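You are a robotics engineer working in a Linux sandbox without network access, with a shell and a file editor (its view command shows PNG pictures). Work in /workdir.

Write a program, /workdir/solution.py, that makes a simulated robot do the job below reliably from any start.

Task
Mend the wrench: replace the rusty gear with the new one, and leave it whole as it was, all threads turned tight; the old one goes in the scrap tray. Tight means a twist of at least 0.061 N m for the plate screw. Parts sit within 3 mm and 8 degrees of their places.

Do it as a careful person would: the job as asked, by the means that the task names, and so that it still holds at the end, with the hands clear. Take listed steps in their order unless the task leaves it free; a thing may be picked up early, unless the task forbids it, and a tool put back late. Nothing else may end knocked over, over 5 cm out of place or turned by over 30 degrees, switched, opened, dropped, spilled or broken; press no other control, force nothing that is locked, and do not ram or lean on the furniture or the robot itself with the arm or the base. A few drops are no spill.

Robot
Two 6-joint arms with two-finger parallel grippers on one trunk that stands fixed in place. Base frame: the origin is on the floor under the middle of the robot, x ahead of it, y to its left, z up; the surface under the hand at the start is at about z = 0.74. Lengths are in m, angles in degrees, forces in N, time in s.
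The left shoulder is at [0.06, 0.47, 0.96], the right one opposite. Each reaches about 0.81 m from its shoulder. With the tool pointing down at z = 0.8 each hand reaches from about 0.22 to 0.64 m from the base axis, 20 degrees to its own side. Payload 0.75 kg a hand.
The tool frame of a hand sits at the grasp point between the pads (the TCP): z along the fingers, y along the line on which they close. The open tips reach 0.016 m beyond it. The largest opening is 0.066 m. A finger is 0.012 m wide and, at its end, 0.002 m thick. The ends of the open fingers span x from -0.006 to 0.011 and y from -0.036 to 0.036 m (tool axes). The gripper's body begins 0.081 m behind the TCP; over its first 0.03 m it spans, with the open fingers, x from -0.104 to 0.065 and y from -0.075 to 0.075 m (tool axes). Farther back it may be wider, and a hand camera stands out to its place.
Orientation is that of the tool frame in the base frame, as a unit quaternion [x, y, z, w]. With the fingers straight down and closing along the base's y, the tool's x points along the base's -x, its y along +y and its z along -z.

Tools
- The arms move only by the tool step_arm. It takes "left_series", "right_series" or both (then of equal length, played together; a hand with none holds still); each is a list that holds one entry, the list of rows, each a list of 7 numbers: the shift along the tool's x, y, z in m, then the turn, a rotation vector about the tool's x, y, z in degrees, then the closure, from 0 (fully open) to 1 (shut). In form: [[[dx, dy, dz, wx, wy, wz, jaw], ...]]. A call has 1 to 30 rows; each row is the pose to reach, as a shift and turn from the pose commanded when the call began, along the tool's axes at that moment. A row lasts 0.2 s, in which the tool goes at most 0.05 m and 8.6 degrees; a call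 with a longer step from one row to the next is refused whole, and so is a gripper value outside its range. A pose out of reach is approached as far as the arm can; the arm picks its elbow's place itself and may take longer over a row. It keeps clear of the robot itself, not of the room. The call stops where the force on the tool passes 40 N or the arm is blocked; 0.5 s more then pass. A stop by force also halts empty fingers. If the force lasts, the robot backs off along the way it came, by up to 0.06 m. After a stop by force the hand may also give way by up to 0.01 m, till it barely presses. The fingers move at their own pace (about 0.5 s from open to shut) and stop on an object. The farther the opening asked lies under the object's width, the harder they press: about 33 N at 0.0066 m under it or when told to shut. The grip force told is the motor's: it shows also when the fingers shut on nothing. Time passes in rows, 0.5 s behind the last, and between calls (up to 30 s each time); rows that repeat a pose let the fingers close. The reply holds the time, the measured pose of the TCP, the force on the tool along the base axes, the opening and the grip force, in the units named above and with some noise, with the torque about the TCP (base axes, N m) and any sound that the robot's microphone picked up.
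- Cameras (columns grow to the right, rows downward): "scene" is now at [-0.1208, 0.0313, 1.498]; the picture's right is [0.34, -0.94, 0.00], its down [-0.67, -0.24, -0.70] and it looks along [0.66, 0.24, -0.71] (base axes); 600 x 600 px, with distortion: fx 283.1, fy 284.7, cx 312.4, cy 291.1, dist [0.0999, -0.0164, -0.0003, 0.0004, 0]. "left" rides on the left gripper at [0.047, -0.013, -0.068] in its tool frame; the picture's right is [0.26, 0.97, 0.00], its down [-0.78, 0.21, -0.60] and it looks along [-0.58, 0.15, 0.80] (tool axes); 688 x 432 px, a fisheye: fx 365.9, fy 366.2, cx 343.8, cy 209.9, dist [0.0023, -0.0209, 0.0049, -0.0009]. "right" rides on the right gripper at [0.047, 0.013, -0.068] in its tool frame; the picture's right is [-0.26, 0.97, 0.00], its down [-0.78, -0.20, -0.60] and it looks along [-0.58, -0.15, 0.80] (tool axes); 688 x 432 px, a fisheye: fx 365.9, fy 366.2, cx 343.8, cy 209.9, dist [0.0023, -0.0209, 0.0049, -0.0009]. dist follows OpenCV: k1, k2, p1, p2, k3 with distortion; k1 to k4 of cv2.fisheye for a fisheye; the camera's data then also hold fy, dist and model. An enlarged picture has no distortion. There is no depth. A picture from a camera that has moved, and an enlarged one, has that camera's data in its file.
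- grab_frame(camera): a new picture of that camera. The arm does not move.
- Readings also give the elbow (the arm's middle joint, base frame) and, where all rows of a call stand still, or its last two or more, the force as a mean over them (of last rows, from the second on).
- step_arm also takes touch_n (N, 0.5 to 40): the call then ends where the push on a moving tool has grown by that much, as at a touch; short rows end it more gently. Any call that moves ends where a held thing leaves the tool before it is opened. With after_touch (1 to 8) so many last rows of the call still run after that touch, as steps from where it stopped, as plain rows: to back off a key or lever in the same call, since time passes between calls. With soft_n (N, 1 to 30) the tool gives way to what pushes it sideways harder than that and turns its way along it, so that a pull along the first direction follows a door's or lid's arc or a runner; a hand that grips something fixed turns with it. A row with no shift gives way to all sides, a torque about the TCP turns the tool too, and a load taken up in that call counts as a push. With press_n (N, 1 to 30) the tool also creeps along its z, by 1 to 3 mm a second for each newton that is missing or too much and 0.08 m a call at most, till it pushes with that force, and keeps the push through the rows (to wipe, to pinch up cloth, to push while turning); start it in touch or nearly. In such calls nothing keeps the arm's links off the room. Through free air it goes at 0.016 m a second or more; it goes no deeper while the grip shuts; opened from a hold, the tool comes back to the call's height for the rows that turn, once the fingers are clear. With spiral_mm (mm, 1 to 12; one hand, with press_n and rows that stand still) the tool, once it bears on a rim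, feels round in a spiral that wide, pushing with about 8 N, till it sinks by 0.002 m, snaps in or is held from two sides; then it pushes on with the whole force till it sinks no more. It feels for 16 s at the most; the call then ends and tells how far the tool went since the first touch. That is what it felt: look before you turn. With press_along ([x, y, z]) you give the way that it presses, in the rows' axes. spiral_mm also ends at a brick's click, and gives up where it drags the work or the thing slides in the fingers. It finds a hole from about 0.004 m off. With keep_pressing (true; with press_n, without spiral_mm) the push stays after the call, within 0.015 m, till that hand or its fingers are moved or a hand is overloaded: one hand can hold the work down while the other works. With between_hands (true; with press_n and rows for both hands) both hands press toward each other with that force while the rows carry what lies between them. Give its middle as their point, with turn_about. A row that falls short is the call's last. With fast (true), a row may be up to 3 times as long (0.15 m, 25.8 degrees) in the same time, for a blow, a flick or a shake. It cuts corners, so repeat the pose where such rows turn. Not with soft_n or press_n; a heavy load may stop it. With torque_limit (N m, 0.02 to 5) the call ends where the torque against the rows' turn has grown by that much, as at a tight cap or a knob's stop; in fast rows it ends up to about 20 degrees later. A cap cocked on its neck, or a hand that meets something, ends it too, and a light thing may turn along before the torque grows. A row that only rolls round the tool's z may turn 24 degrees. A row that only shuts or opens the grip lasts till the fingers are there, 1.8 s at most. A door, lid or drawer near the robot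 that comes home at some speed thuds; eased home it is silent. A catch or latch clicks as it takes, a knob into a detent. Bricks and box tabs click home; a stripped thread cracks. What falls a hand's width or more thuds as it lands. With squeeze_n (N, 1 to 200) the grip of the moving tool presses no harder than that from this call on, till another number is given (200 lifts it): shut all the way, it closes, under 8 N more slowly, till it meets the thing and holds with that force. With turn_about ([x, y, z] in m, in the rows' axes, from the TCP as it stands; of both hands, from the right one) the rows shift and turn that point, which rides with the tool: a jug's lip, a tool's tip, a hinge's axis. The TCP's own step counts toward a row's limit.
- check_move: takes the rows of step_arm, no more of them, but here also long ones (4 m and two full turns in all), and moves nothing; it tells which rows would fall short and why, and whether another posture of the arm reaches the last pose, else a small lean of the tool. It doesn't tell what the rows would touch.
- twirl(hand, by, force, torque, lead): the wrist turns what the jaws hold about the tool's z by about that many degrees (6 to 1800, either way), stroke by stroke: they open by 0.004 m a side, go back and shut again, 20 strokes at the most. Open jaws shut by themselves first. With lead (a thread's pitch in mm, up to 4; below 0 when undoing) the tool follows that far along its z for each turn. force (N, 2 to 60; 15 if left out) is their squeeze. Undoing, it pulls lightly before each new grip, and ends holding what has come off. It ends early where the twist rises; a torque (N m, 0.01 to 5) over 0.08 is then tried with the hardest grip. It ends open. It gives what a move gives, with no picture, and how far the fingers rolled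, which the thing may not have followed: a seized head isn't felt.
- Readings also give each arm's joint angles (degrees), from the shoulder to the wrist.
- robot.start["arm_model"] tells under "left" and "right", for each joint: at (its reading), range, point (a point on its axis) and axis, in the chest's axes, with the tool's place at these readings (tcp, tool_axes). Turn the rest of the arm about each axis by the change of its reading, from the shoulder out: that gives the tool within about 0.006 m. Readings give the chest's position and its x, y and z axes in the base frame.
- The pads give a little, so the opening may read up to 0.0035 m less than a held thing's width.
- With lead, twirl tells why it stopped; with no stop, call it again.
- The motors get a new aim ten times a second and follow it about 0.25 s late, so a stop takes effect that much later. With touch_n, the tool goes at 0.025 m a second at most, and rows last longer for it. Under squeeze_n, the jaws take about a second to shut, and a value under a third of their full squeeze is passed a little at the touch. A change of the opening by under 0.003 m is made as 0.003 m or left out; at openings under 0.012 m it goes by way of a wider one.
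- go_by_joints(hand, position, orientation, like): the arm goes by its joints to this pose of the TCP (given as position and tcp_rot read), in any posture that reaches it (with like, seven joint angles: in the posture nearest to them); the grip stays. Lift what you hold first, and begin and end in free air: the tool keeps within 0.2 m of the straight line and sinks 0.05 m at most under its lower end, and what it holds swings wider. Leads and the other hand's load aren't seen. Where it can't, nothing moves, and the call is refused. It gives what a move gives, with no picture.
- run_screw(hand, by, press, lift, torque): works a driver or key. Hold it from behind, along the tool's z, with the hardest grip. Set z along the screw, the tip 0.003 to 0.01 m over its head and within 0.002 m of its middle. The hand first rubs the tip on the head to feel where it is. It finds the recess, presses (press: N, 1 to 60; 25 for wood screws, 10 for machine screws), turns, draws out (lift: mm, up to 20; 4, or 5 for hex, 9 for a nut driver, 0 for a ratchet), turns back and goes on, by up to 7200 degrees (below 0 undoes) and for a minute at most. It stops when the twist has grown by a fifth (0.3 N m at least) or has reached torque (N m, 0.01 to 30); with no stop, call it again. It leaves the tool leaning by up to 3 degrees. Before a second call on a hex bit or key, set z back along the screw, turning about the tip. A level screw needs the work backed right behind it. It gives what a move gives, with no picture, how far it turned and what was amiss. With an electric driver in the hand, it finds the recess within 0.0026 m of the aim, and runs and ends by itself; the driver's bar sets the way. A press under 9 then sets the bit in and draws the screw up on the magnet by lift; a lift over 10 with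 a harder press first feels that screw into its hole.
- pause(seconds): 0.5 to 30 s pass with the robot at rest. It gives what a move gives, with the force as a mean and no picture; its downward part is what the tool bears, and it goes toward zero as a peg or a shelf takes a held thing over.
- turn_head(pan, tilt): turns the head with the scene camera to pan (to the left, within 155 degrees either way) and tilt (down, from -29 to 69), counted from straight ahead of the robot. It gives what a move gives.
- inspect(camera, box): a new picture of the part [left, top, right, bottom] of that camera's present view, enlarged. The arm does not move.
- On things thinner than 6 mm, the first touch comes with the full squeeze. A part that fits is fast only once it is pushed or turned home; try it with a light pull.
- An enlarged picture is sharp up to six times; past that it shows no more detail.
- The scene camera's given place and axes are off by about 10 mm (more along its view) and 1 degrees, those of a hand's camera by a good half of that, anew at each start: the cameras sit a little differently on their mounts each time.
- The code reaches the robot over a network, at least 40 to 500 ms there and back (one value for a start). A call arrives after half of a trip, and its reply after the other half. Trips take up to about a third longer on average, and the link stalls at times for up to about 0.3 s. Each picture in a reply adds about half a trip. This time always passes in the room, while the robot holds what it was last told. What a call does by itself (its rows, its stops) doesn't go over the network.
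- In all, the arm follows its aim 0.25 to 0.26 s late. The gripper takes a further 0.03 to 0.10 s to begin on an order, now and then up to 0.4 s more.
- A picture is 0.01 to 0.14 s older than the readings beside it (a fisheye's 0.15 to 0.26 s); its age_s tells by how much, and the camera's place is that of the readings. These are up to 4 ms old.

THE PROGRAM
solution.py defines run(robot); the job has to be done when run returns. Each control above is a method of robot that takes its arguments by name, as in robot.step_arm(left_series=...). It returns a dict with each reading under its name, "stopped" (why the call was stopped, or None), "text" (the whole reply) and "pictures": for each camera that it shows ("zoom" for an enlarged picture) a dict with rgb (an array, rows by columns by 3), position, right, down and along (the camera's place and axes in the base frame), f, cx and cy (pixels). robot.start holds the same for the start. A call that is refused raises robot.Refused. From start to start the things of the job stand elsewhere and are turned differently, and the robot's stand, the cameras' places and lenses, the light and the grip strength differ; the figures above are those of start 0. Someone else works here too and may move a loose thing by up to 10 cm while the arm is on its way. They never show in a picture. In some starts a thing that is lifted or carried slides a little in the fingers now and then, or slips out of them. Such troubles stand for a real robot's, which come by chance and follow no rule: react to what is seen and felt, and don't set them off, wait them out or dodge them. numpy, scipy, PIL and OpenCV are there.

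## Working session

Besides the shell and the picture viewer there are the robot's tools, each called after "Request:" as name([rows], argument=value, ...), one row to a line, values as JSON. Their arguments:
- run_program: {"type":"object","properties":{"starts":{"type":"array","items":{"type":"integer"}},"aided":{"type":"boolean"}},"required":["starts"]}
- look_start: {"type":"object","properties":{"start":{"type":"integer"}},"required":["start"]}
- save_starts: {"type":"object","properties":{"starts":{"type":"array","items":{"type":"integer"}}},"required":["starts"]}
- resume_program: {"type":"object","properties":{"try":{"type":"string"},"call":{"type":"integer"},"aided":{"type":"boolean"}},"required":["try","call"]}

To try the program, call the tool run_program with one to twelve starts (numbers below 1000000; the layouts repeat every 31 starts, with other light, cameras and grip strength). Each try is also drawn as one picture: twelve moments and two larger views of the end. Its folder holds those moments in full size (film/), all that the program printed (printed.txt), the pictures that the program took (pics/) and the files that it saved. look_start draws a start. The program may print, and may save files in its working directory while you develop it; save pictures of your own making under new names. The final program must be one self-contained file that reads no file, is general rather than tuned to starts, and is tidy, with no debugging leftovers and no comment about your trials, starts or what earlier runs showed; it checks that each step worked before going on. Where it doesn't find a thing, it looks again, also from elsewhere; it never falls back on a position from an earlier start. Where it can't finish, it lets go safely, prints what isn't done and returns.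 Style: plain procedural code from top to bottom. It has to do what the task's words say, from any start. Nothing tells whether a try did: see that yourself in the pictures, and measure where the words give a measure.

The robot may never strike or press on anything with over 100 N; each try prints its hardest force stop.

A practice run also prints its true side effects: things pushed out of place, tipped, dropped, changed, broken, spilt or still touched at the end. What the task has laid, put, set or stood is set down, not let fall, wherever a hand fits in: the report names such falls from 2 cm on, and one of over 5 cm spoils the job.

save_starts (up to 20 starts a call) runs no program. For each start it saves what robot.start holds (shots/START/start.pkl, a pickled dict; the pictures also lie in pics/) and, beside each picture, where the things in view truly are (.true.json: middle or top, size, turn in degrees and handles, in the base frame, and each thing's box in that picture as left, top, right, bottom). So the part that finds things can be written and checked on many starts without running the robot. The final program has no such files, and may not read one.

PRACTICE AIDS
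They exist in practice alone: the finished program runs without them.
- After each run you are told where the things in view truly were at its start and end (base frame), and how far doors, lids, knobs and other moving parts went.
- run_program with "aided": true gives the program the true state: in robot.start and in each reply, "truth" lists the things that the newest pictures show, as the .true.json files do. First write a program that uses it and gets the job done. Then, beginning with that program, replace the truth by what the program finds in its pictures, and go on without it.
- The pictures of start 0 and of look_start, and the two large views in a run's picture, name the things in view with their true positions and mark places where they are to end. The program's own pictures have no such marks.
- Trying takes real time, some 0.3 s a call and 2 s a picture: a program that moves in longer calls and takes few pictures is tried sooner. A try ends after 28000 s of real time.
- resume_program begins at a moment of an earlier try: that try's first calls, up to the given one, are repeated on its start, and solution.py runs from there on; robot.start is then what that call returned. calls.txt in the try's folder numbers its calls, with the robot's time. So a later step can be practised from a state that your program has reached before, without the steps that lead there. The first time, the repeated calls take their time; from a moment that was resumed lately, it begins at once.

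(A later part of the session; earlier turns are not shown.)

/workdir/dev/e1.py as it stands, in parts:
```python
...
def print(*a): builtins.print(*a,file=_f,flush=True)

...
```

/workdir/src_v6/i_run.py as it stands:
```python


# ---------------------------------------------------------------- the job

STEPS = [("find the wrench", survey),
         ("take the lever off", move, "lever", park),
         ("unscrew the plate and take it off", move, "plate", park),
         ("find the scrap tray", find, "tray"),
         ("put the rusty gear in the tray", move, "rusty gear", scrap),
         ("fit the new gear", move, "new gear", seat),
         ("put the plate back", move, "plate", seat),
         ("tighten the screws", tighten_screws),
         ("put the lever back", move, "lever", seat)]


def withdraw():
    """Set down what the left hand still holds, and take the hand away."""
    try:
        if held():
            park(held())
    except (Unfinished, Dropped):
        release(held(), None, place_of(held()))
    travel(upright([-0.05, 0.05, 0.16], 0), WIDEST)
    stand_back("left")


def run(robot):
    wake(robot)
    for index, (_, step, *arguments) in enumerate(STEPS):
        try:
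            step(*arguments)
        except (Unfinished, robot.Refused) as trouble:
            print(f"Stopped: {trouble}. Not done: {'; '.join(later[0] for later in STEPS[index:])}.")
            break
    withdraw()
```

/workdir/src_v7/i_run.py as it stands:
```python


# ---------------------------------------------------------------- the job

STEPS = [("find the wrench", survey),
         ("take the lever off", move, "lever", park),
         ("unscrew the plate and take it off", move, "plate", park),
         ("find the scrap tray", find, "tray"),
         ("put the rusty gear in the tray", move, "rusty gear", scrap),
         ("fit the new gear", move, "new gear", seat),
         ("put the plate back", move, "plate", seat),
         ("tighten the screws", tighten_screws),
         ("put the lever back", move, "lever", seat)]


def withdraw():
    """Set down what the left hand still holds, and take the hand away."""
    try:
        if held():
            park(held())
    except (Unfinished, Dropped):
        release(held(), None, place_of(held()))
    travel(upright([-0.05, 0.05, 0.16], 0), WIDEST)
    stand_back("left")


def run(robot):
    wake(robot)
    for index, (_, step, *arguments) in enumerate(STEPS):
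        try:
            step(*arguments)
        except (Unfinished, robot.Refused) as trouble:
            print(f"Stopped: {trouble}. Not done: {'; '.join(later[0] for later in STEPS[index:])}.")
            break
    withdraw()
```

```bash
cd /workdir && cat src/h_job.py src/i_run.py
```

```text
# ---------------------------------------------------------------- finding and moving things

def pinches(point, yaws, width, fault):
    """Ways to pinch a thing: the pose of the pads on it, its width there, and how poor a hold that is."""
    return [(upright(np.array(point) * MM, yaw), width * MM, fault) for yaw in yaws]


def spots(places, yaw=0):
    return [frame([x * MM, y * MM, 0]) @ yawed(yaw) for x, y in places]


PAD, PLAY = np.array([2, 0, 11]) * MM, 12 * MM
PINCHES = {"lever": [*pinches([0, 0, 7.5], [90], 12.8, 0), *pinches([0, 0, 7.5], [-90, 60, -60, 120, -120], 12.8, 5),
                     *pinches([0, -9, 7], [0, 180], 30.5, 5),
                     *((yawed(yaw) @ frame(UP * 6.5 * MM, turn([tilt * DEG, 0, 0])), 12.5 * MM, 50)
                       for yaw in (-90, 90) for tilt in (-90, 90))],
           "plate": pinches([0, 0, 11], [-90], 34.2, 0) + pinches([0, 0, 11], range(-60, 270, 30), 34.2, 5),
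           **dict.fromkeys(GEARS, pinches([0, 0, 43], range(-90, 270, 90), 18.6, 0) + pinches([0, 0, 11], range(0, 360, 10), 43, 5))}
# Where things may be put aside. The plate's screws hang free if it lies on the two rails, or over the board's edge.
SPOTS = {"lever": spots([(-70, -70), (-65, -105), (-65, -140), (-75, 40), (0, 100)]),
         "plate": [frame(np.array([-80, 148, 8]) * MM), *spots([(-87, 60), (-87, -60), (-87, 0), (-87, 225)], -90)],
         **dict.fromkeys(GEARS, spots([(0, 100), (-75, 55), (60, 100), (-10, 170), (-75, -70)]))}
# How high over its seat a part first meets the wrench.
ENTRIES = {"lever": 10 * MM, "plate": 27 * MM, "new gear": 22 * MM}


def wake(robot):
    cell.robot, cell.reading, cell.board = robot, robot.start, None
    cell.arms = {hand: arm_of(robot.start, hand) for hand in ("left", "right")}
    cell.command = {hand: read_pose(hand) for hand in cell.arms}
    cell.jaw = {hand: 0.0 for hand in cell.arms}
    cell.mount = inverse(read_pose()) @ told_camera(robot.start["pictures"]["left"])
    cell.slack = SLACK.copy()
    cell.places = {"board": (None, frame()), "body": (None, frame())}
    cell.places.update({name: (on, frame(place)) for name, (on, place) in SEATS.items() if name != "new gear"})


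def stand_back(hand):
    send(hand, [upright([0.27, 0.42 if hand == "left" else -0.42, 1.0], 0)])


def survey():
    """Find the board, and learn from several views of it where the left hand truly is."""
    stand_back("right")
    stand_back("left")
    for pan, tilt in ((0, 52), (20, 45), (-20, 45)):
        order("turn_head", pan=pan, tilt=tilt)
        board = find_board()
        if board is not None:
            break
    else:
        raise Unfinished("the work board was not found")
    cell.board = frame(board[:3, 3], turn(UP * turn_vector(board)[2]))
    cell.errors, cell.error_doubt, cell.sightings, cell.trim = 0 * ERROR_SIZES, np.diag(ERROR_SIZES ** 2), [], np.zeros(3)
    glide(upright([0, 0.09, 0.16], -90), 50 * MM)
    look_at_fingers()
    set_jaws(WIDEST)
    look()
    for place, yaw in (([-0.02, 0.09, 0.14], -170), ([0, 0.01, 0.11], -90), ([-0.02, 0, 0.11], 0), ([0, -0.03, 0.095], 90)):
        glide(upright(place, yaw))
        look([0, -0.015, 0.02], 0.07)


def view_from(yaw, place, radius=0.05, doubts=None):
    """Look at a place from one side, with the fingers out of the way."""
    travel(upright([*place[:2], 0.05 + radius], yaw) @ frame([0.015, 0, 0]), WIDEST)
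    return look([*place[:2], 0.025], radius, doubts)


def likely_places(name):
    """Where a thing was last, then where the cameras show its tint."""
    if name in cell.places:
        yield middle_of(name)
    yield from (pose[:3, 3] for pose in patches(name, cell.views[0] if name in cell.places else cell.overview)[:2])
    travel(upright([-0.05, 0.15, 0.2], 0))
    stand_back("left")
    if find_board() is not None:
        yield from (pose[:3, 3] for pose in patches(name, cell.overview)[:3])
    for place in ([-0.03, 0.18], [-0.06, -0.05], [0.06, 0.08]):
        view_from(0, place, 0.15)
        yield from (pose[:3, 3] for pose in patches(name, cell.views[0])[:2])


def make_out(name, place, sides):
    """Look at a place from so many sides at least; returns whether the thing lies there, in any attitude."""
    views, found = [], False
    for yaw in (0, -90, -170, 90):
        if not found:
            view_from(yaw, place, {"tray": 0.09, "plate": 0.07}.get(name, 0.06))
            views.append(cell.views[-1])
            found = len(views) >= sides and recognise(name, place, views[-sides:])
    if not found and name in SEATS:
        guesses = [seat_of(name) @ yawed(yaw) for yaw in range(-30, 60, 15)] + tumbled_guesses(name, views, place)
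        found = identify(name, None, guesses, spread(1.5, 4), views)
    if found and name == "lever":
        poses = [place_of(name), place_of(name) @ frame(UP * 13.3 * MM, turn([0, np.pi, 0]))]
        cell.places[name] = (None, min(poses, key=lambda pose: socket_contrast(pose, views)))
    return found


def find(name, sides=2):
    """Find how a loose thing lies."""
    if not any(make_out(name, place, sides) for place in likely_places(name)):
        raise Unfinished(f"the {name} was not found")
    if name in SEATS and np.linalg.norm(gap(seat_of(name), place_of(name))[:3]) < 1.5 * MM:
        attach(name, SEATS[name][0])


def find_ball(name):
    """Turn a gear's frame so that the detent ball of its drive faces along -y."""
    pose = place_of(name)
    contrasts = np.full(4, np.nan)
    for side in (45, 225, 135, 315):
        yaw = heading(pose) + side
        if abs(roll_for(upright(pose[:3, 3], yaw))) < 170 * DEG and not (contrasts > 0.055).any():
            if name in view_from(yaw, pose[:3, 3], 0.045, {name: flat(1, 1)}):
                contrasts = np.fmax(contrasts, ball_contrasts(name))
    on, pose = cell.places[name]
    cell.places[name] = (on, pose @ yawed(90 * np.argmax(np.nan_to_num(contrasts, nan=0.04))))


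def grips_for(name):
    """The ways to grip a thing as it lies, with the jaws closing level; those that hold it squarest come first."""
    grips = []
    for pinch, size, fault in PINCHES[name]:
        _, across, along, place = (place_of(name) @ pinch)[:3].T
        level, slope = upright(place, heading(place_of(name) @ pinch)), np.arcsin(min(abs(across[2]), 1))
        if slope > 25 * DEG or fault and not is_loose(name):
            continue
        square = np.arctan2(along @ level[:3, 0], along @ level[:3, 2])
        leans = sorted(np.arange(-45, 46, 3) * DEG, key=lambda lean: abs(lean - square))
        tools = [level @ frame(axes=turn([0, lean, 0])) @ frame(-PAD) for lean in leans]
        for lean, tool, lack in zip(leans, tools, lacking(tools, size + PLAY, MM, name)):
            if lack < 4 * MM and within_reach(tool):
                grips.append({"tool": raised(tool, max(lack, 0)), "pinch": pinch, "size": size,
                              "fault": fault + (abs(lean - square) + slope) // (3 * DEG)})
                break
    if not grips:
        raise Unfinished(f"the {name} lies where the fingers cannot grip it")
    return sorted(grips, key=lambda grip: grip["fault"])


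def look_at_load():
    """Find how the held thing lies in the fingers."""
    name = held()
    lever = moved_over(cell.places[name][1][:3, 3] - TIPS)
    doubts = {screw: flat(0.6, 0) for screw in SCREWS if cell.places[screw][0] == name}
    for doubt in (spread([1, 0.2, 1], [0.4, 2, 1]), spread([4, 0.3, 4], [0.6, 8, 2]), spread([8, 0.3, 8], [0.6, 20, 2])):
        if name in look(middle_of(name), 0.05, {name: lever @ doubt @ lever.T, **doubts}):
            return True
    return False


def hangs_straight(within):
    return look_at_load() and cell.places[held()][1][2, 2] < -np.cos(within)


def prepare(name):
    """See how a thing lies and that it is free, and where the tall loose things are that it has to pass."""
    if name == "plate" and not is_loose(name):
        undo_screws()
    for tall in ("tray", "new gear"):
        if tall != name and is_loose(tall):
            find(tall, sides=1)
    if is_loose(name):
        find(name)
        if name == "new gear" and place_of(name)[2, 2] > 0.9:
            find_ball(name)


def take(name):
    """Grip a thing and lift it off what it is on; returns whether the grip is the proper one."""
    for attempt in range(6):
        prepare(name)
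        grips = grips_for(name)
        grip = grips[attempt // 2 % len(grips)]
        hold = inverse(place_of(name)) @ grip["tool"]
        travel(grip["tool"], grip["size"] + PLAY)
        if name not in look(middle_of(name), 0.05, {name: flat(1, 2)}) and is_loose(name):
            continue
        goal, hover, was = place_of(name) @ hold, tool_pose(), cell.places[name]
        centre(goal, 1.5 * MM)
        if lower(goal) or miss(goal)[2] > -2 * MM:
            centre(goal, MM)
            set_jaws(0)
            if abs(opening() - grip["size"]) < 2 * MM:
                take_hold(name, grip["pinch"])
                if draw_off(name, was[0] is None):
                    return grip["fault"] < 2
                cell.places[name] = was
        set_jaws(grip["size"] + PLAY)
        lift(hover)
    raise Unfinished(f"the {name} could not be taken")


def take_hold(name, pinch):
    """Note that the thing is in the hand, squared up between the pads."""
    pose = inverse(tool_pose()) @ place_of(name) @ pinch
    pose = frame(pose[:3, 3] * [1, 0, 1], turn(np.cross(pose[:3, 1], [0, 1, 0])) @ pose[:3, :3])
    cell.places[name], cell.grip = ("hand", pose @ inverse(pinch)), opening()
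    cell.places.update({screw: (name, frame(SEATS[screw][1])) for screw in SCREWS if name == "plate"})


def pull_off():
    """Pull ever harder till the gripped part pops off, while the right hand holds the wrench down by its handle."""
    start, width = tool_pose(), WIDEST
    handle = place_of("body") @ frame([0, -135 * MM, 7 * MM], turn([30 * DEG, 0, 0])) @ upright([0, 0, 0], -90) @ frame(-TIPS)
    handle = frame((read_pose() - board_pose() @ start)[:3, 3]) @ board_pose() @ handle
    try:
        send("right", [raised(handle, 110 * MM), raised(handle, 35 * MM)], width, hold=1)
        for height in np.arange(22, -60, -4) * MM:
            if (read_pose("right") - handle)[2, 3] < 0 or push("right") > 8:
                width = 0
            if push("right") < 17 or cell.jaw["right"] < 1:
                send("right", [raised(handle, height)], width, hold=2)
        for _ in range(16):
            if "pop" not in cell.reading["text"] and miss(start)[2] > -6 * MM and not cell.reading["stopped"]:
                steer(start, 0, force=-3.5)
    finally:
        pressing, resting = ((pose - handle)[2, 3] for pose in (cell.command["right"], read_pose("right")))
        send("right", [raised(handle, height) for height in np.linspace(pressing, resting + 2 * MM, 6)], hold=1)
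        send("right", [cell.command["right"]], WIDEST, hold=3)
        send("right", [raised(handle, 110 * MM)])
        stand_back("right")


def draw_off(name, loose):
    """Raise what the fingers have gripped; returns whether it came away."""
    start = tool_pose()
    clear = raised(start, lacking([start], opening())[0] - MARGIN + 5 * MM)
    if name == "lever" and not loose:
        pull_off()
    if lift(clear, force=22 if name in GEARS else 13):
        return True
    lower(start)
    return False


def release(name, on, pose):
    """Let the held thing go, which now lies on the other at this pose, and rise clear of it."""
    cell.places[name] = (on, pose)
    relax()
    set_jaws(cell.grip + PLAY)
    lift(raised(tool_pose(), 8 * MM))


def set_down(name, pose):
    """Stand the held thing, which hangs over this pose, there; returns whether it met the top at the right height."""
    goal = pose @ inverse(cell.places[name][1])
    lower(raised(goal, 4 * MM))
    centre(goal, MM)
    lower(raised(goal, -5 * MM), force=4.5, pace=2 * MM)
    if miss(goal)[2] < -7 * MM:
        return False
    release(name, None, pose)
    return True


def stance(name, spot):
    """The most upright pose in which the hand can stand the held thing at this spot, or None."""
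    hold = cell.places[name][1]
    askew = np.arctan2(hold[0, 2], -hold[2, 2])
    yaws = heading(tool_pose()) + np.array(sorted(range(-180, 180, 30), key=abs))
    for lean in np.linspace(1, 0, 10) * np.clip(askew, -45 * DEG, 45 * DEG):
        hanging = frame(axes=(DOWN @ frame(axes=turn([0, lean, 0])) @ hold)[:3, :3])
        hanging = raised(hanging, -carry(hanging, corners_of(name))[:, 2].min())
        for yaw in [-heading(hanging)] if name == "plate" else yaws:
            pose = spot @ yawed(yaw) @ hanging
            if within_reach(pose @ inverse(hold)) and lacking([pose @ inverse(hold)], opening(), 0)[0] < 2.5 * MM:
                return pose
    return None


def crowding(name, spot):
    """How many of a row of ever wider margins round a thing at this spot hold something else."""
    points = carry(spot, corners_of(name))
    return sum(skyline(points, margin * MM, "board").max() > 0 for margin in (0, 5, 10, 15, 20, 28))


def park(name):
    """Put the held thing aside, where it has room."""
    for spot in sorted(SPOTS[name], key=lambda spot: crowding(name, spot)):
        pose = stance(name, spot)
        if pose is not None:
            travel(pose @ inverse(cell.places[name][1]))
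            look_at_load()
            pose = stance(name, spot)
        if pose is not None and set_down(name, pose):
            return True
    raise Unfinished(f"no free place was found for the {name}")


def scrap(name):
    """Stand the held thing in the tray; returns whether that worked."""
    floor = frame(UP * 4 * MM) @ yawed(90)
    travel(frame(place_of("tray")[:3, 3]) @ floor @ inverse(cell.places[name][1]))
    return (hangs_straight(15 * DEG) and "tray" in look(middle_of("tray"), 0.12, {"tray": flat(3, 4)})
            and set_down(name, frame(place_of("tray")[:3, 3]) @ floor))


def seat(name):
    """Feed the held part into its place in the wrench, feeling round for the way in; returns whether it sits there."""
    def goal(height, aside=(0, 0)):
        return leaned(seat_of(name) @ frame([*aside, height]) @ inverse(cell.places[name][1]))

    entry = ENTRIES[name]
    travel(goal(entry))
    for aside in np.vstack([[0, 0], [0, 0], disc(0.8 * MM, 6), disc(1.5 * MM, 6)]):
        if not hangs_straight(5 * DEG):
            return False
        lower(goal(entry + 3 * MM, aside))
        centre(goal(0, aside), 0.4 * MM)
        for height in (entry - 4 * MM, 10 * MM, 0) if name == "plate" else (entry - 4 * MM, 0):
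            lower(goal(height - MM, aside), force=4.5, pace=2 * MM)
            centre(goal(0, aside), 0.6 * MM)
        if name == "lever" and miss(goal(0))[2] > -6 * MM:
            for _ in range(16):
                if "snap" not in cell.reading["text"] and push() < 33:
                    steer(goal(0, aside), 0, force=3)
        if miss(goal(0))[2] > -1.8 * MM:
            release(name, SEATS[name][0], frame(SEATS[name][1]))
            return sits(name)
        lift(goal(entry + 4 * MM))
    return False


def sits(name):
    """Look whether a part is in its place in the wrench."""
    if name not in view_from(0, middle_of(name), 0.06, {name: flat(0.5, 1)}):
        attach(name, None)
        find(name)
    return not is_loose(name)


def move(name, put):
    """Take a thing and put it somewhere. If it slips out of the fingers or lies askew in them, begin again."""
    for _ in range(12):
        try:
            if take(name) and put(name):
                return
            if held():
                park(name)
        except Dropped:
            cell.places[name] = (None, frame(place_of(name)[:3, 3] * [1, 1, 0]) @ yawed(heading(place_of(name))))
            glide(raised(tool_pose(), CLEAR))
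    raise Unfinished(f"the {name} could not be moved")


def scrap_gear():
    """Put the rusty gear in the tray. If it has slipped in there and cannot be gripped, it may stay as it lies."""
    try:
        move("rusty gear", scrap)
    except Unfinished:
        if held() or "tray" not in cell.places or np.linalg.norm((middle_of("rusty gear") - middle_of("tray"))[:2]) > 45 * MM:
            raise


# ---------------------------------------------------------------- the screws

PITCH, THREAD, TIGHT = 0.7 * MM, 5.1 * MM, 0.061
SCREW_OPENING, STROKE_HEIGHT = 16 * MM, 49.9 * MM


def inspect_screws():
    """Find, from two sides or more, how the screws and the pawl's stem stand."""
    views, unseen = [], SCREWS
    for yaw in (0, 90, -170, 45):
        travel(upright([0, -0.045, 0.088], yaw) @ frame([0.015, 0, 0]), WIDEST)
        if "plate" in look([0, -0.042, 0.036], 0.035, {"plate": flat(0.5, 0.7)}):
            views.append(cell.views[-1])
        if len(views) > 1:
            identify("pawl", "body", [frame(STEM) @ yawed(yaw) for yaw in (-10, 0, 10)], flat(0.7, 4), views)
            unseen = [name for name in unseen if not identify(name, "plate", screw_guesses(name), spread(0.8, 4), views[-2:])]
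        if not unseen:
            return
    raise Unfinished(f"the {unseen[0]} is not in its hole")


def screw_guesses(name):
    """The poses of a screw that stands in its hole, leans in it, or leans on its rim."""
    hole = SEATS[name][1]
    leanings = ((2, 7.3, 10, 6), (2, 7.3, 20, 10), (3.7, 12.5, 13, 6), (3.7, 12.5, 26, 10), (3.7, 12.5, 39, 14))
    return [*(frame(hole + UP * height * MM) for height in (0, 2.5, 5, 8.5)),
            *(frame(hole - UP * depth * MM, turn([*axis, 0])) @ frame(UP * length * MM)
              for depth, length, lean, count in leanings for axis in disc(lean * DEG, count))]


def height_of(name):
    """How far a screw's head stands over the plate."""
    return (cell.places[name][1][:3, 3] - SEATS[name][1])[2]


def lean_of(name):
    """How far a screw's head stands aside from its hole."""
    return (carry(place_of(name), UP * 2 * MM) - seat_of(name)[:3, 3])[:2]


def is_perched(name):
    """Whether a screw's tip has missed the mouth of its thread."""
    return carry(place_of(name), -UP * 12.5 * MM)[2] > BODY_TOP - 1.8 * MM


def screw_grip(name, wrist, height):
    """The pose of the tool that holds a screw's head with the wrist rolled to this angle."""
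    place = np.r_[carry(place_of("body"), SEATS[name][1])[:2], height]
    return leaned(upright(place, wrist - roll_for(upright(place, 0)) / DEG) @ frame([-2 * MM, 0, 0]))


def twist():
    """The torque that the left hand reads against tightening, the wrist's friction included."""
    return cell.reading["left_wrist_torque"][2]


def stroke(name, degrees, **options):
    """Take a new grip on a screw's head and turn it.

    Returns the twist at the end, infinite if that stopped the hand, or None if the grip failed.
    The jaws shut along the arm's reach, the way in which the hand is least steady.
    """
    wrist = np.sign(degrees) * (90 if abs(degrees) > 180 else 120)
    goal = screw_grip(name, wrist, STROKE_HEIGHT)
    if np.linalg.norm(miss(goal)[:2]) > 10 * MM or miss(goal)[2] < -15 * MM:
        travel(raised(goal, 24 * MM), SCREW_OPENING + 2 * np.linalg.norm(lean_of(name)))
    else:
        lift(screw_grip(name, read_angles()[5] / DEG, STROKE_HEIGHT + 5 * MM))
        roll(read_angles()[5] / DEG - wrist, SCREW_OPENING)
    for _ in range(3):
        centre(goal, 1.5 * MM)
        if miss(goal)[2] > -0.8 * MM or push() > 9:
            break
        lower(goal, pace=2.5 * MM)
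    if miss(goal)[2] < -2 * MM:
        return None
    felt = np.inf if roll(degrees, 0, **options) else twist()
    lasted = 5 * MM < opening() < 9 * MM
    set_jaws(SCREW_OPENING)
    return felt if lasted else None


def stand_up(name):
    """Pinch a screw that leans on the rim of its hole upright, so that it drops in."""
    lean = lean_of(name)
    wrist = (roll_for(upright(seat_of(name)[:3, 3], np.arctan2(lean[1], lean[0]) / DEG + 90)) / DEG + 90) % 180 - 90
    goal = screw_grip(name, wrist, 55 * MM)
    travel(raised(goal, 16 * MM), SCREW_OPENING + 2 * np.linalg.norm(lean))
    centre(goal, MM)
    lower(goal, pace=2.5 * MM)
    centre(goal)
    set_jaws(0)
    set_jaws(SCREW_OPENING)


def straighten_screws():
    """Stand both screws upright in their holes; returns whether they are."""
    for _ in range(8):
        inspect_screws()
        perched = [name for name in SCREWS if is_perched(name)]
        if not perched:
            return True
        stand_up(perched[0])
    return False


def undo_screws():
    """Turn both screws out of their threads; they stay standing in the plate."""
    owed = dict.fromkeys(SCREWS, THREAD)
    for _ in range(9):
        straighten_screws()
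        fast = [name for name in SCREWS if owed[name] > 0 or height_of(name) < THREAD - 0.9 * MM]
        if not fast:
            return
        for name in fast:
            owed[name] = THREAD + 0.3 * MM - min(height_of(name), 4.6 * MM)
            while owed[name] > 0 and stroke(name, -255) is not None:
                owed[name] -= PITCH * 255 / 360
    raise Unfinished("the plate's screws did not come loose")


def wrist_friction():
    """The twist that the left hand reads when it turns in the air."""
    travel(screw_grip(SCREWS[0], 120, 90 * MM), SCREW_OPENING)
    twists = []
    for _ in range(6):
        roll(20, SCREW_OPENING)
        twists.append(twist())
    return np.mean(twists)


def drive_home(name):
    """Run a screw down till, twice in a row, it stops the hand or the fingers slip off it."""
    hard = []
    while len(hard) < 14 and hard[-2:] != [True, True]:
        hard.append(stroke(name, 255, torque_limit=0.04) in (None, np.inf))


def tighten_screws():
    """Drive both screws home and twist them on, till each has twice borne more than the twist that counts as tight."""
    friction, twists = wrist_friction(), {}
    for _ in range(6):
        if not straighten_screws():
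            move("plate", seat)
            continue
        twists.update({name: [0, 0] for name in SCREWS if name not in twists or height_of(name) > 1.2 * MM})
        loose = [name for name in SCREWS if sorted(twists[name])[-2] < TIGHT]
        if not loose:
            return
        for name in loose:
            drive_home(name)
            for count in range(8):
                if count < 3 or sorted(twists[name])[-2] < 1.2 * TIGHT:
                    twists[name].append((stroke(name, 80) or 0) - friction)
    print("Not done: a plate screw has not borne the full twist.")


# ---------------------------------------------------------------- the job

STEPS = [("take the lever off", move, "lever", park),
         ("unscrew the plate and take it off", move, "plate", park),
         ("put the rusty gear in the tray", scrap_gear),
         ("fit the new gear", move, "new gear", seat),
         ("put the plate back", move, "plate", seat),
         ("tighten the screws", tighten_screws),
         ("put the lever back", move, "lever", seat)]


def withdraw():
    """Set down what the left hand still holds, and take the hand away."""
    try:
        if held():
            park(held())
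    except (Unfinished, Dropped):
        release(held(), None, place_of(held()))
    travel(upright([-0.05, 0.05, 0.16], 0), WIDEST)
    stand_back("left")


def run(robot):
    wake(robot)
    steps = list(STEPS)
    for _ in range(3):
        try:
            survey()
            while steps:
                _, step, *arguments = steps[0]
                step(*arguments)
                del steps[0]
        except (Unfinished, robot.Refused) as trouble:
            print(f"Trouble: {trouble}.")
        if cell.board is not None:
            withdraw()
        if not steps:
            return
    print(f"Not done: {'; '.join(words for words, *_ in steps)}.")
```

```bash
cd /workdir && cat dev/common.py dev/devkit.py dev/mk.py dev/sm.py dev/ed.py
```

```text
def step(tag): log('=====',tag,'t',cell.reading['t'],'slack',cell.slack/DEG); checkpoint(tag)
TAGS=['survey','lever','plate','rusty','gear','covered','tight','done','check']
def whole(robot, until=None):
    first=0
    if BLOBS:
        restore(robot); first=TAGS.index(cell.step)+1
    else: wake(Spy(robot))
    try:
        for cell.step,(_,f,*a) in list(zip(TAGS,[('',survey)]+STEPS))[first:TAGS.index(until)+1 if until else None]:
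            globals()[f.__name__](*[globals()[x.__name__] if callable(x) else x for x in a]); step(cell.step)
        if not until: withdraw()
        return True
    except Exception as e:
        import traceback; log(traceback.format_exc()); print('FAILED in', cell.step, repr(e)); truth(); snap()
    pickle.dump(DEV.rec, open('rec.pkl', 'wb'))

def true_of(name, cam='left'):
    key={'lever':'red reversing lever','plate':'ratchet cover plate','new gear':'gear','rusty gear':'rusty gear'}[name]
    T=cell.robot.grab_frame(camera=cam).get('truth') or []
    return next((t for t in T if t['name']==key), None)
def let_slip(name, at, heading, height=70):
    """Carry the held thing over `at` (mm) along heading, and let it go there."""
    d=np.array([np.cos(heading*DEG),np.sin(heading*DEG),0]); P=place_of(name).copy()
    low=min(carry(place_of(n),corners_of(n))[:,2].min() for n in cell.places if bottom_of(n)=='hand')
    T=frame(np.r_[np.array(at)*MM-P[:2,3],height*MM-low])@tool_pose()
    travel(frame(-.04*d)@T) if height>=70 else glide(frame(-.04*d)@T)
    centre(frame(-.04*d)@T,2*MM)
    C=cell.command['left']; v=C[:3,:3].T@board_pose()[:3,:3]@d
    jaw=1-(opening()+5*MM)/WIDEST
    rows=[[*map(float,v*.022*(i+1)),0,0,0,1.0 if i<2 else jaw] for i in range(4)]
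    order('step_arm',left_series=[rows]); cell.command['left']=C@frame(v*.088); cell.jaw['left']=jaw
    log('SLIP',name,at,heading)
def record(name,tag,place):
    views=[]
    for yaw in (0,-90,-170,90):
        view_from(yaw,place,.07 if name=='plate' else .06); views.append(cell.views)
    T=cell.robot.grab_frame(camera='left').get('truth')
    pickle.dump(dict(name=name,views=views,truth=T,cell={k:v for k,v in vars(cell).items() if k not in ('robot','pictures','views','overview')}),open(f'drop_{tag}.pkl','wb'))
DEV.slip=None
_play=play
def play(hand, rows, end, **o):
    if hand=='left' and held() and DEV.slip is not None and not o:
        name=held(); T=tool_pose(); P=[(T@frame(r[:3],turn(np.array(r[3:])*DEG))@cell.places[name][1])[:3,3] for r in rows]
        if DEV.origin is None: DEV.origin=place_of(name)[:3,3]
        far=[np.linalg.norm((p-DEV.origin)[:2]) if DEV.slip>0 else p[2]-DEV.origin[2] for p in P]
        k=next((i for i,d in enumerate(far) if d>abs(DEV.slip)*MM),None)
        if k is not None and cell.jaw['right']==0:
            DEV.slip=None; log('SLIP',name,(P[k]/MM).round())
            jaw=1-(opening()+5*MM)/WIDEST; R=[list(map(float,r)) for r in (list(rows)+[rows[-1]]*3)[:k+3]]
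            order('step_arm',left_series=[[[*r,1.0 if i<=k else jaw] for i,r in enumerate(R)]+[[*R[-1],jaw]]+[[*R[-1],1.0]]*2])
            cell.command['left']=cell.command['left']@frame(R[-1][:3],turn(np.array(R[-1][3:])*DEG)); state('slipped')
            if opening()<cell.grip-4*MM: raise Dropped
            return None
    return _play(hand, rows, end, **o)
def trial(name, put, slip):
    DEV.slip,DEV.origin=slip,None; DEV.limit=DEV.calls+500; DEV.stops=0
    try:
        scrap_gear() if put=='scrap' else move(name,globals()[put])
        step('%s_%s_%d'%(name.split()[0],put,DEV.calls)); return True
    except Exception as e:
        import traceback; log(traceback.format_exc()); print('FAILED', name, put, slip, DEV.calls, repr(e)); snap(); checkpoint('fail_%d'%DEV.calls)
        if held(): raise


# ================================================================ development only
import pickle, builtins, time, os
np.set_printoptions(precision=2, suppress=True, linewidth=220)
_f = open('log.txt', 'w')
U6 = np.repeat([MM, DEG], 3)
DEV = SimpleNamespace(limit=1500, stops=0, quiet=False, calls=0, n=0, verbose=True, truth=None, keep=True, last=-1, rec=[])
def log(*a): builtins.print('[%d]' % DEV.calls, *a, file=_f, flush=True)
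def p6(T, ref=None): return (gap(T, frame() if ref is None else ref) / U6).round(2)
def t6(T):
    P = T @ DOWN; yaw = np.arctan2(P[1, 0], P[0, 0]) / DEG
    return np.r_[p6(P @ yawed(-yaw))[:5], round(yaw, 1)]
def _dots(im, uv, col, r=.8):
    for u in uv:
        if np.all(np.abs(u) < 5000): cv2.circle(im, (int(u[0]*16), int(u[1]*16)), int(r*16), col, -1, cv2.LINE_AA, 4)
def fitted(things, res):
    T = {n: {**t, 'pose': res[n]['pose']} for n, t in things.items()}
    return poses_after(T, {n: np.zeros((6, 1)) for n in T}, np.zeros(1))[0]
def overlay(pic, things, res):
    im = (255*(pic['rgb']/255.)**.7).astype(np.uint8)
    poses = fitted(things, res)
    bl = [(t['shape'], poses[n]) for n, t in things.items()]
    for n, t in things.items():
        s = samples_in_view(pic, poses['camera'], t['shape'], poses[n], bl)
        if s:
            o, st = edge_candidates(pic['rgb'].astype(np.float32), s['pixels'], s['normals'], s['look'], 5)
            ok = (st*np.exp(-.5*o**2)).max(1) > .2
            _dots(im, s['pixels'][ok], (0, 255, 0)); _dots(im, s['pixels'][~ok], (255, 0, 255))
    return im
_fit = fit
def fit(pictures, things):
    t0 = time.process_time(); result = _fit(pictures, things); t0 = time.process_time() - t0
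    if not DEV.verbose or DEV.quiet: return result
    cam, prior = result['camera']['pose'], things['camera']['pose']
    at = frame([0, 0, .12])
    log('fit %.1fs' % t0, 'cam', p6(cam @ at, prior @ at), ' '.join('%s %d%%/%d' % (n, 100*r['share'], r['shown']) for n, r in result.items() if r['shown']))
    for n, t in things.items():
        if t['doubt'].any() and n != 'camera' and result[n]['shown']:
            P = result[n]['pose']
            log('    ', n, 'on', t['on'], p6(DOWN @ P if t['on'] == 'hand' else P), 'sd', np.sqrt(np.diag(result[n]['doubt'])) / U6)
    if DEV.keep:
        DEV.n = DEV.n + 1 if DEV.last == DEV.calls else 0; DEV.last = DEV.calls
        if DEV.n == 0: pickle.dump(pictures, open('pic_%04d.pkl' % DEV.calls, 'wb'))
        pickle.dump(dict(result=result, things={n: {k: v for k, v in t.items() if k != 'shape'} for n, t in things.items()}), open('fit_%04d_%d.pkl' % (DEV.calls, DEV.n), 'wb'))
    return result
def _logged(f):
    def g(*a, **k):
        r = f(*a, **k); state(f.__name__ + (' miss %s' % (miss(a[0] if f.__name__ == 'steer' else a[0][-1])[:3] / MM).round(1) if f.__name__ in ('steer', 'follow') else '')); return r
    return g
steer, follow, roll, set_jaws, relax = map(_logged, (steer, follow, roll, set_jaws, relax))
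_identify = identify
def identify(name, on, guesses, doubt, views=None):
    DEV.quiet = True; t0 = time.process_time(); R = []
    global fit
    f0 = fit
    def f(p, t):
        r = f0(p, t); R.append(r[name]); return r
    fit = f
    try: ok = _identify(name, on, guesses, doubt, views)
    finally: fit = f0; DEV.quiet = False
    sc = np.array([r['shown'] * (r['share'] - .4) for r in R]); o = np.argsort(-sc)[:4]
    log('identify', name, ok, len(R), 'guesses %.1fs' % (time.process_time() - t0), o, sc[o].round(), *([p6(R[o[0]]['pose']), '%d%%/%d' % (100 * R[o[0]]['share'], R[o[0]]['shown'])] if R else []))
    return ok
def _traced(f):
    def g(*a, **k):
        log('>>', f.__name__, *[x if isinstance(x, (str, int, float)) else getattr(x, '__name__', '') for x in a], k or ''); r = f(*a, **k)
        if r is not None: log('<<', f.__name__, [p6(x)[[0, 1, 5]] for x in r] if f.__name__ == 'patches' else [(t6(g['tool']).round(), round(g['size'] / MM), g['fault']) for g in r[:3]] if f.__name__ == 'grips_for' else p6(r) if f.__name__ == 'stance' else r)
        return r
    return g
for _n in 'pull_off undo_screws take find find_ball set_down seat park scrap draw_off release stroke stand_up drive_home inspect_screws ball_contrasts patches make_out sits grips_for stance socket_contrast wrist_friction'.split():
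    if _n in globals(): globals()[_n] = _traced(globals()[_n])
class Abort(Exception): pass
class Spy:
    def __init__(self, robot): self.r = robot; self.start = robot.start; self.Refused = robot.Refused
    def __getattr__(self, name):
        def f(**kw):
            if name == 'step_arm' and (DEV.calls > DEV.limit or DEV.stops > 3): raise Abort('guard')
            r = getattr(self.r, name)(**kw); DEV.calls += 1
            if 'force on the tool passed' in str(r.get('stopped')): DEV.stops += 1
            if 'right_series' in kw: log('right', t6(inverse(board_pose()) @ frame(r['right_position'], Rotation.from_quat(r['right_tcp_rot']).as_matrix())) if hasattr(cell, 'errors') else '', r.get('right_mean force', r['right_contact_force']), r['right_joint angles'])
            if r.get('truth'): DEV.truth = r['truth']
            extra = [l for l in r['text'].split('\n') if l and not l.startswith(('t:', 'left_', 'right_', 'chest', 'head pan', 'stops so far', 'stopped in', 'left joints allow', 'right joints allow'))]
            if 'left_position' in r and (r['stopped'] or extra): log(name, 'STOP' if r['stopped'] else '', r['stopped'], extra)
            return r
        return f
def state(tag=''):
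    r = cell.reading; q = read_angles()
    DEV.rec.append((DEV.calls, tag.split()[0] if tag else '', q, angles_for(cell.arms['left'], cell.command['left'], q) - q, r.get('left_mean force', r['left_contact_force']), r['left_wrist_torque'], r['stopped'], held()))
    if len(DEV.rec) % 10 == 0: pickle.dump(DEV.rec, open('rec.pkl', 'wb'))
    log(tag, 't', r['t'], 'tool', t6(tool_pose()), 'lag', (angles_for(cell.arms['left'], cell.command['left'], q) - q) / DEG, 'F', r.get('left_mean force', r['left_contact_force']), 'T', r['left_wrist_torque'], 'w', r['left_width'], r['left_finger_force'])
def checkpoint(name):
    d = {k: v for k, v in vars(cell).items() if k not in ('robot', 'reading', 'pictures', 'views', 'overview')}
    d['reading'] = {k: v for k, v in cell.reading.items() if k != 'pictures'}
    pickle.dump((DEV.calls, d), open('cp_%s.pkl' % name, 'wb')); log('CHECKPOINT', name)
def restore(robot):
    robot = Spy(robot); blob = BLOBS[min(BLOBS, key=lambda t: abs(t - robot.start['t']))]
    import base64, zlib
    DEV.calls, d = pickle.loads(zlib.decompress(base64.b64decode(blob))); vars(cell).update(d); cell.robot = robot
def truth(names=None, cam='scene'):
    r = cell.robot.grab_frame(camera=cam); T = r.get('truth')
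    if isinstance(T, dict): T = T.get('things', T)
    for t in T or []:
        if t['name'] == 'blue work board': DEV.x0 = t['centre'][0] - .035
    log('   truth', '; '.join('%s (%.0f %.0f %.0f) y%.0f t%.0f' % (t['name'].replace('ratchet cover ', '').replace('red reversing ', ''), (t['centre'][0] - getattr(DEV, 'x0', 0)) / MM, (t['centre'][1] - .088) / MM, (t['foot_top_z'][0] - .752) / MM, (t['yaw'] + 270) % 360 - 180, t['tilt'])
        for t in T or [] if 'centre' in t and not any(n in t['name'] for n in ('board', 'leaflet', 'hex')) and (names is None or any(n in t['name'] for n in names))))
def snap(point=None, radius=.03):
    p = cell.robot.grab_frame(camera='left')['pictures']['left']
    if point is not None: enlarged('left', p, camera_model(read_angles())[0], point, radius)
import sys,glob,base64,zlib,pickle
# usage: mk.py experiment.py [checkpoint.pkl ...]
src=''.join(open(f).read() for f in sorted(glob.glob('/workdir/src/*.py')))
src+=open('/workdir/dev/devkit.py').read()
B={}
for f in sys.argv[2:]:
    b=open(f,'rb').read(); n,d=pickle.loads(b); print(f,'resume at call',n,'t',d['reading']['t'])
    B[d['reading']['t']]=base64.b64encode(zlib.compress(b)).decode()
src+='BLOBS = %r\n'%B
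src+=open('/workdir/dev/common.py').read()+open(sys.argv[1]).read()
open('/workdir/solution.py','w').write(src); compile(src,'s','exec')
import sys,re
# compact story of a run: sm.py run [from to]
L=open(f'/workdir/runs/{sys.argv[1]}/log.txt',errors='ignore').read().split('\n')
lo,hi=(int(sys.argv[2]),int(sys.argv[3])) if len(sys.argv)>3 else (0,1e9)
out='';fmax=0
def nums(s,k): return ','.join('%.0f'%float(x) if abs(float(x))>9.9 else '%.1f'%float(x) for x in [s.split()[i] for i in k])
for l in L:
    m=re.match(r'\[(\d+)\] (.*)',l)
    if not m or not lo<=int(m[1])<=hi: continue
    n,t=m[1],m[2].replace(' screw','').replace('new gear','NEW').replace('rusty gear','OLD')
    f=re.search(r' F \[(.*?)\]',t)
    if f and float(f[1].split(',')[2])>14: out+=' F%.0f'%float(f[1].split(',')[2])
    if t.startswith('====='): out+=' =%s t%s\n'%(t.split()[1],t.split()[3])
    elif re.match(r'>> (take|park|scrap|seat|stand_up|drive_home|pull_off|find_ball|release)',t): out+=' [%s]%s(%s)'%(n,t.split()[1],''.join(t.split()[2:3]))
    elif t.startswith('>> stroke'): out+=' '+{'-255':'u','255':'d','80':'t'}[t.split()[3]]
    elif t.startswith('<< stroke'): out+='.' if out[-1]=='u' else 'X' if 'inf' in t else '%.0f'%(100*float(t.split()[2]))
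    elif t.startswith('identify') and 'pawl' not in t:
        q=re.search(r'\[([^\]]*)\] (\d+)%/(\d+)$',t); out+=' %s%s'%(t.split()[1],'' if 'True' in t else '?')+('<%s;%s%%>'%(nums(q[1],(2,3,4) if t.split()[1] in('near','far') else (0,1,2,3,4,5) if int(t.split()[3])>20 else (0,1)),q[2]) if q else '')
    elif ' on hand ' in t: out+=' hand<%s>'%nums(re.search(r'\[([^\]]*)\]',t)[1],(0,2,3,4))
    elif re.match(r'<< (set_down|seat|scrap|draw_off|sits|take) False',t): out+=' !'+t.split()[1]
    elif 'STOP' in t and 'torque' not in t and 'right hand' not in t: out+=' STOP[%s]'%('slip' if 'held thing' in t else t[30:90])
    elif 'heard' in t: out+=' '+re.search(r'heard: ([^\']*)',t)[1].upper()
    elif re.match('SLIP|LANDED|Traceback',t): out+=' [%s]'%n+t[:90]
print(out.replace(' u. ',' u').replace('u. u','uu'))
def sub(path, a, b):
    s=open(path).read(); assert s.count(a)==1, (path, a, s.count(a)); open(path,'w').write(s.replace(a,b))
def between(path, a, b, new):
    s=open(path).read(); i=s.index(a); j=s.index(b,i) if b else len(s); open(path,'w').write(s[:i]+new+s[j:])
A,B,C,D,E,F,G,H,I=['/workdir/src/'+n+'.py' for n in 'a_math b_shape c_fit d_kin e_things f_arm g_eye h_job i_run'.split()]
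```

Request:
resume_program(try="032_start35", call=501)

```text
start 35: the program ran to its end; ended at 1636 s after 551 calls; force stops 0; side effects: none; picture: runs/037_start35/film.png
truly, at the start (base frame, m): gear middle [0.552, 0.105, 0.779], turned -72.0 degrees; ratchet cover plate middle [0.465, 0.07, 0.786], turned -90.0 degrees; plate screw middle [0.453, 0.038, 0.78], turned -90.0 degrees; red reversing lever middle [0.465, 0.05, 0.791], turned -90.0 degrees; rusty gear middle [0.465, 0.088, 0.785], turned -90.0 degrees; scrap tray top [0.54, 0.303, 0.756], turned -90.0 degrees; wrench body middle [0.465, -0.031, 0.766], turned -90.0 degrees; yellow t-handle hex key middle [0.52, -0.277, 0.811], turned -90.0 degrees; blue work board middle [0.5, 0.018, 0.767], turned -90.0 degrees; scrap tray middle [0.54, 0.303, 0.766], turned -90.0 degrees
truly, at the end (base frame, m): ratchet pawl middle [0.466, 0.059, 0.776], turned -91.0 degrees; gear middle [0.466, 0.088, 0.785], turned -90.0 degrees; ratchet cover plate middle [0.466, 0.07, 0.786], turned -90.0 degrees; plate screw middle [0.396, 0.042, 0.755], turned 148.0 degrees; plate screw middle [0.317, 0.059, 0.743], turned 96.0 degrees; red reversing lever middle [0.456, 0.189, 0.758], turned -179.0 degrees; rusty gear middle [0.541, 0.303, 0.783], turned 0.0 degrees; scrap tray top [0.54, 0.303, 0.756], turned -90.0 degrees; yellow t-handle hex key middle [0.52, -0.277, 0.811], turned -90.0 degrees; scrap tray middle [0.54, 0.303, 0.766], turned -90.0 degrees
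FAILED plate park 35 1049 Unfinished('the near screw is not in its hole')
```

```bash
cd /workdir && python3 dev/sm.py 037_start35 | sed -E 's/ tray<[^>]*>//g; s/ [A-Za-z]+\?(<[^>]*>)?/?/g'; ls runs/037_start35/pics | tail -8
```

```text
 [501]take(plate) plate<-79,148;87%> [530]seat(plate) [531]SLIP plate [-34.  51.  71.] [533]take(plate)?????? plate<-30,55,14,-17,-22,-7.9;91%> !take [573]park(plate) hand<-0.8,-23,-0.9,-1.1> [586]release(plate) [589]take(plate) plate<-80,148;86%> [614]seat(plate) hand<-1.4,-22,-0.0,-0.2> [641]release(plate) =plate_seat_649 t1002.5
 [649]take(plate) near<8.6,7.8,15;70%> far<8.8,8.8,16;80%> [673]SLIP plate [ 0.  1. 55.] [675]take(plate)?????? plate<0.6,0.6,28,-0.1,-0.1,0.4;91%> [713]park(plate) hand<-2.0,-21,0.6,0.5> hand<-2.4,-21,5.6,5.6> [728]release(plate) =plate_park_731 t1135.1
 [731]take(plate) plate<-79,147;87%> [757]seat(plate) [758]SLIP plate [-16.  20.  73.] [760]take(plate)?????? plate<-46,30,20,27,143,0.6;88%> plate<-47,29;91%> plate<-47,29;91%> plate<-47,29;89%> plate<-47,29;91%>?????? plate<-53,33,7.7,-0.6,-15,-28;92%> !take [950]park(plate) hand<-1.8,-23,-2.1,0.2> [962]release(plate) [965]take(plate) plate<-80,148;87%> [991]seat(plate) hand<-1.6,-22,-0.2,-0.3> [1023]release(plate) =plate_seat_1031 t1569.3
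 [1031]take(plate)?????? [1049]Traceback (most recent call last):
990_left.json
990_left.png
991_zoom.json
991_zoom.png
995_left.json
995_left.png
996_zoom.json
996_zoom.png
```

View /workdir/runs/037_start35/film.png

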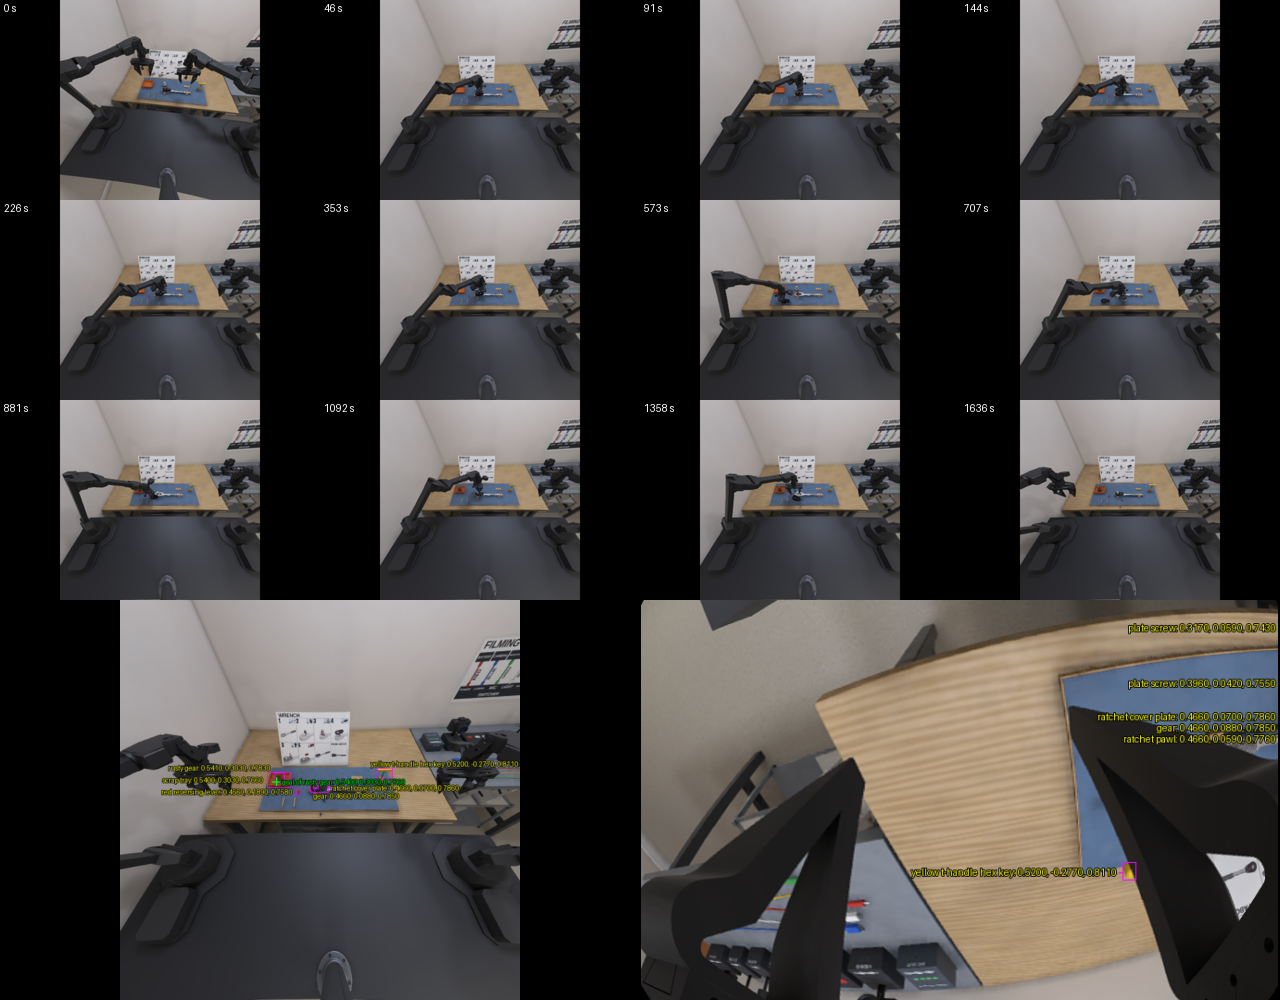

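```bash
cd /workdir && cat > dev/lint.py <<'EOF'
import ast,glob,collections,sys
src=''.join(open(f).read() for f in sorted(glob.glob('/workdir/src/*.py')))
t=ast.parse(src)
used=collections.Counter(n.id for n in ast.walk(t) if isinstance(n,ast.Name) and isinstance(n.ctx,ast.Load))
defs=[]
for n in t.body:
    if isinstance(n,(ast.FunctionDef,ast.ClassDef)): defs.append(n.name)
    elif isinstance(n,(ast.Import,ast.ImportFrom)): defs+=[a.asname or a.name for a in n.names]
    elif isinstance(n,ast.Assign): defs+=[m.id for x in n.targets for m in ast.walk(x) if isinstance(m,ast.Name)]
print('unused',[d for d in defs if not used[d]], 'dups',[d for d,c in collections.Counter(defs).items() if c>1])
import builtins
for f in t.body:
    if isinstance(f,ast.FunctionDef):
        st={n.id for n in ast.walk(f) if isinstance(n,ast.Name) and isinstance(n.ctx,ast.Store)}|{a.arg for n in ast.walk(f) if isinstance(n,ast.arguments) for a in n.args+[x for x in (n.vararg,n.kwarg) if x]}|{n.name for n in ast.walk(f) if isinstance(n,(ast.FunctionDef,ast.ExceptHandler)) and n is not f and n.name}
        ld={n.id for n in ast.walk(f) if isinstance(n,ast.Name) and isinstance(n.ctx,ast.Load)}
        if st-ld-{'_'}: print(f.name,'unused locals',st-ld-{'_'})
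        if ld-st-set(defs)-set(dir(builtins)): print(f.name,'UNDEFINED',ld-st-set(defs)-set(dir(builtins)))
        if st&set(defs): print(f.name,'shadows',st&set(defs))
for i,l in enumerate(src.split('\n')):
    if len(l)>120: print(i+1,len(l),l.strip()[:70])
print(len(src.split('\n')),'lines')
EOF
python3 dev/lint.py
```

```text
unused ['gaussian_filter', 'map_coordinates', 'KDTree', 'run'] dups []
pear shadows {'lower'}
line_on_top shadows {'look'}
facing_edges shadows {'look'}
edge_strength unused locals {'red_out'}
edge_strength shadows {'look'}
edge_candidates shadows {'look'}
samples_in_view shadows {'look'}
settle shadows {'miss'}
best_step shadows {'miss'}
poses_after shadows {'thing'}
fit shadows {'thing'}
calibrate shadows {'miss'}
461 131 return [prism(oblong(-9.5, 9.5, -9.5, 9.5) * MM, 34 * MM, (54.8 if out
474 129 line_on_top(np.array([[-12.95, -24], [-12.95, -35.9], [12.95, -35.9], 
482 123 SCREW = [prism(disc(4.25 * MM, 32), 0, 4.5 * MM, top=ANY, side=ANY, fo
483 136 prism(disc(2.45 * MM, 16), -12.5 * MM, 0, side=ANY, pitch=0.5 * MM), l
485 131 enumerate(oblong(40, -40, 47.5, -47.5) * MM)]), 0, 28 * MM, top=WARM, 
835 121 """One small step: the tool rises (or sinks) by so much, presses down 
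892 122 return cell.robot.inspect(camera=name, box=[int(v) for v in (*(middle 
997 125 result = fit(cell.pictures, {"camera": thing([], None, camera, slopes 
1050 131 return sum(votes[silhouette(view, [(SHAPES[name], pose @ frame(-middle
1079 136 found.append((min(sides) * is_mat(colours[around]).mean(), frame([*mid
1090 123 return [frame(points[best] - UP * 21.7 * MM) @ yawed(7.5 * i - np.angl
1148 133 **dict.fromkeys(GEARS, pinches([0, 0, 43], range(-90, 270, 90), 18.6, 
1184 122 cell.errors, cell.error_doubt, cell.sightings, cell.trim = 0 * ERROR_S
1189 124 for place, yaw in (([-0.02, 0.09, 0.14], -170), ([0, 0.01, 0.11], -90)
1278 121 for doubt in (spread([1, 0.2, 1], [0.4, 2, 1]), spread([4, 0.3, 4], [0
1337 126 handle = place_of("body") @ frame([0, -135 * MM, 7 * MM], turn([30 * D
1484 126 if held() or "tray" not in cell.places or np.linalg.norm((middle_of("r
1503 126 unseen = [name for name in unseen if not identify(name, "plate", screw
1684 lines
```

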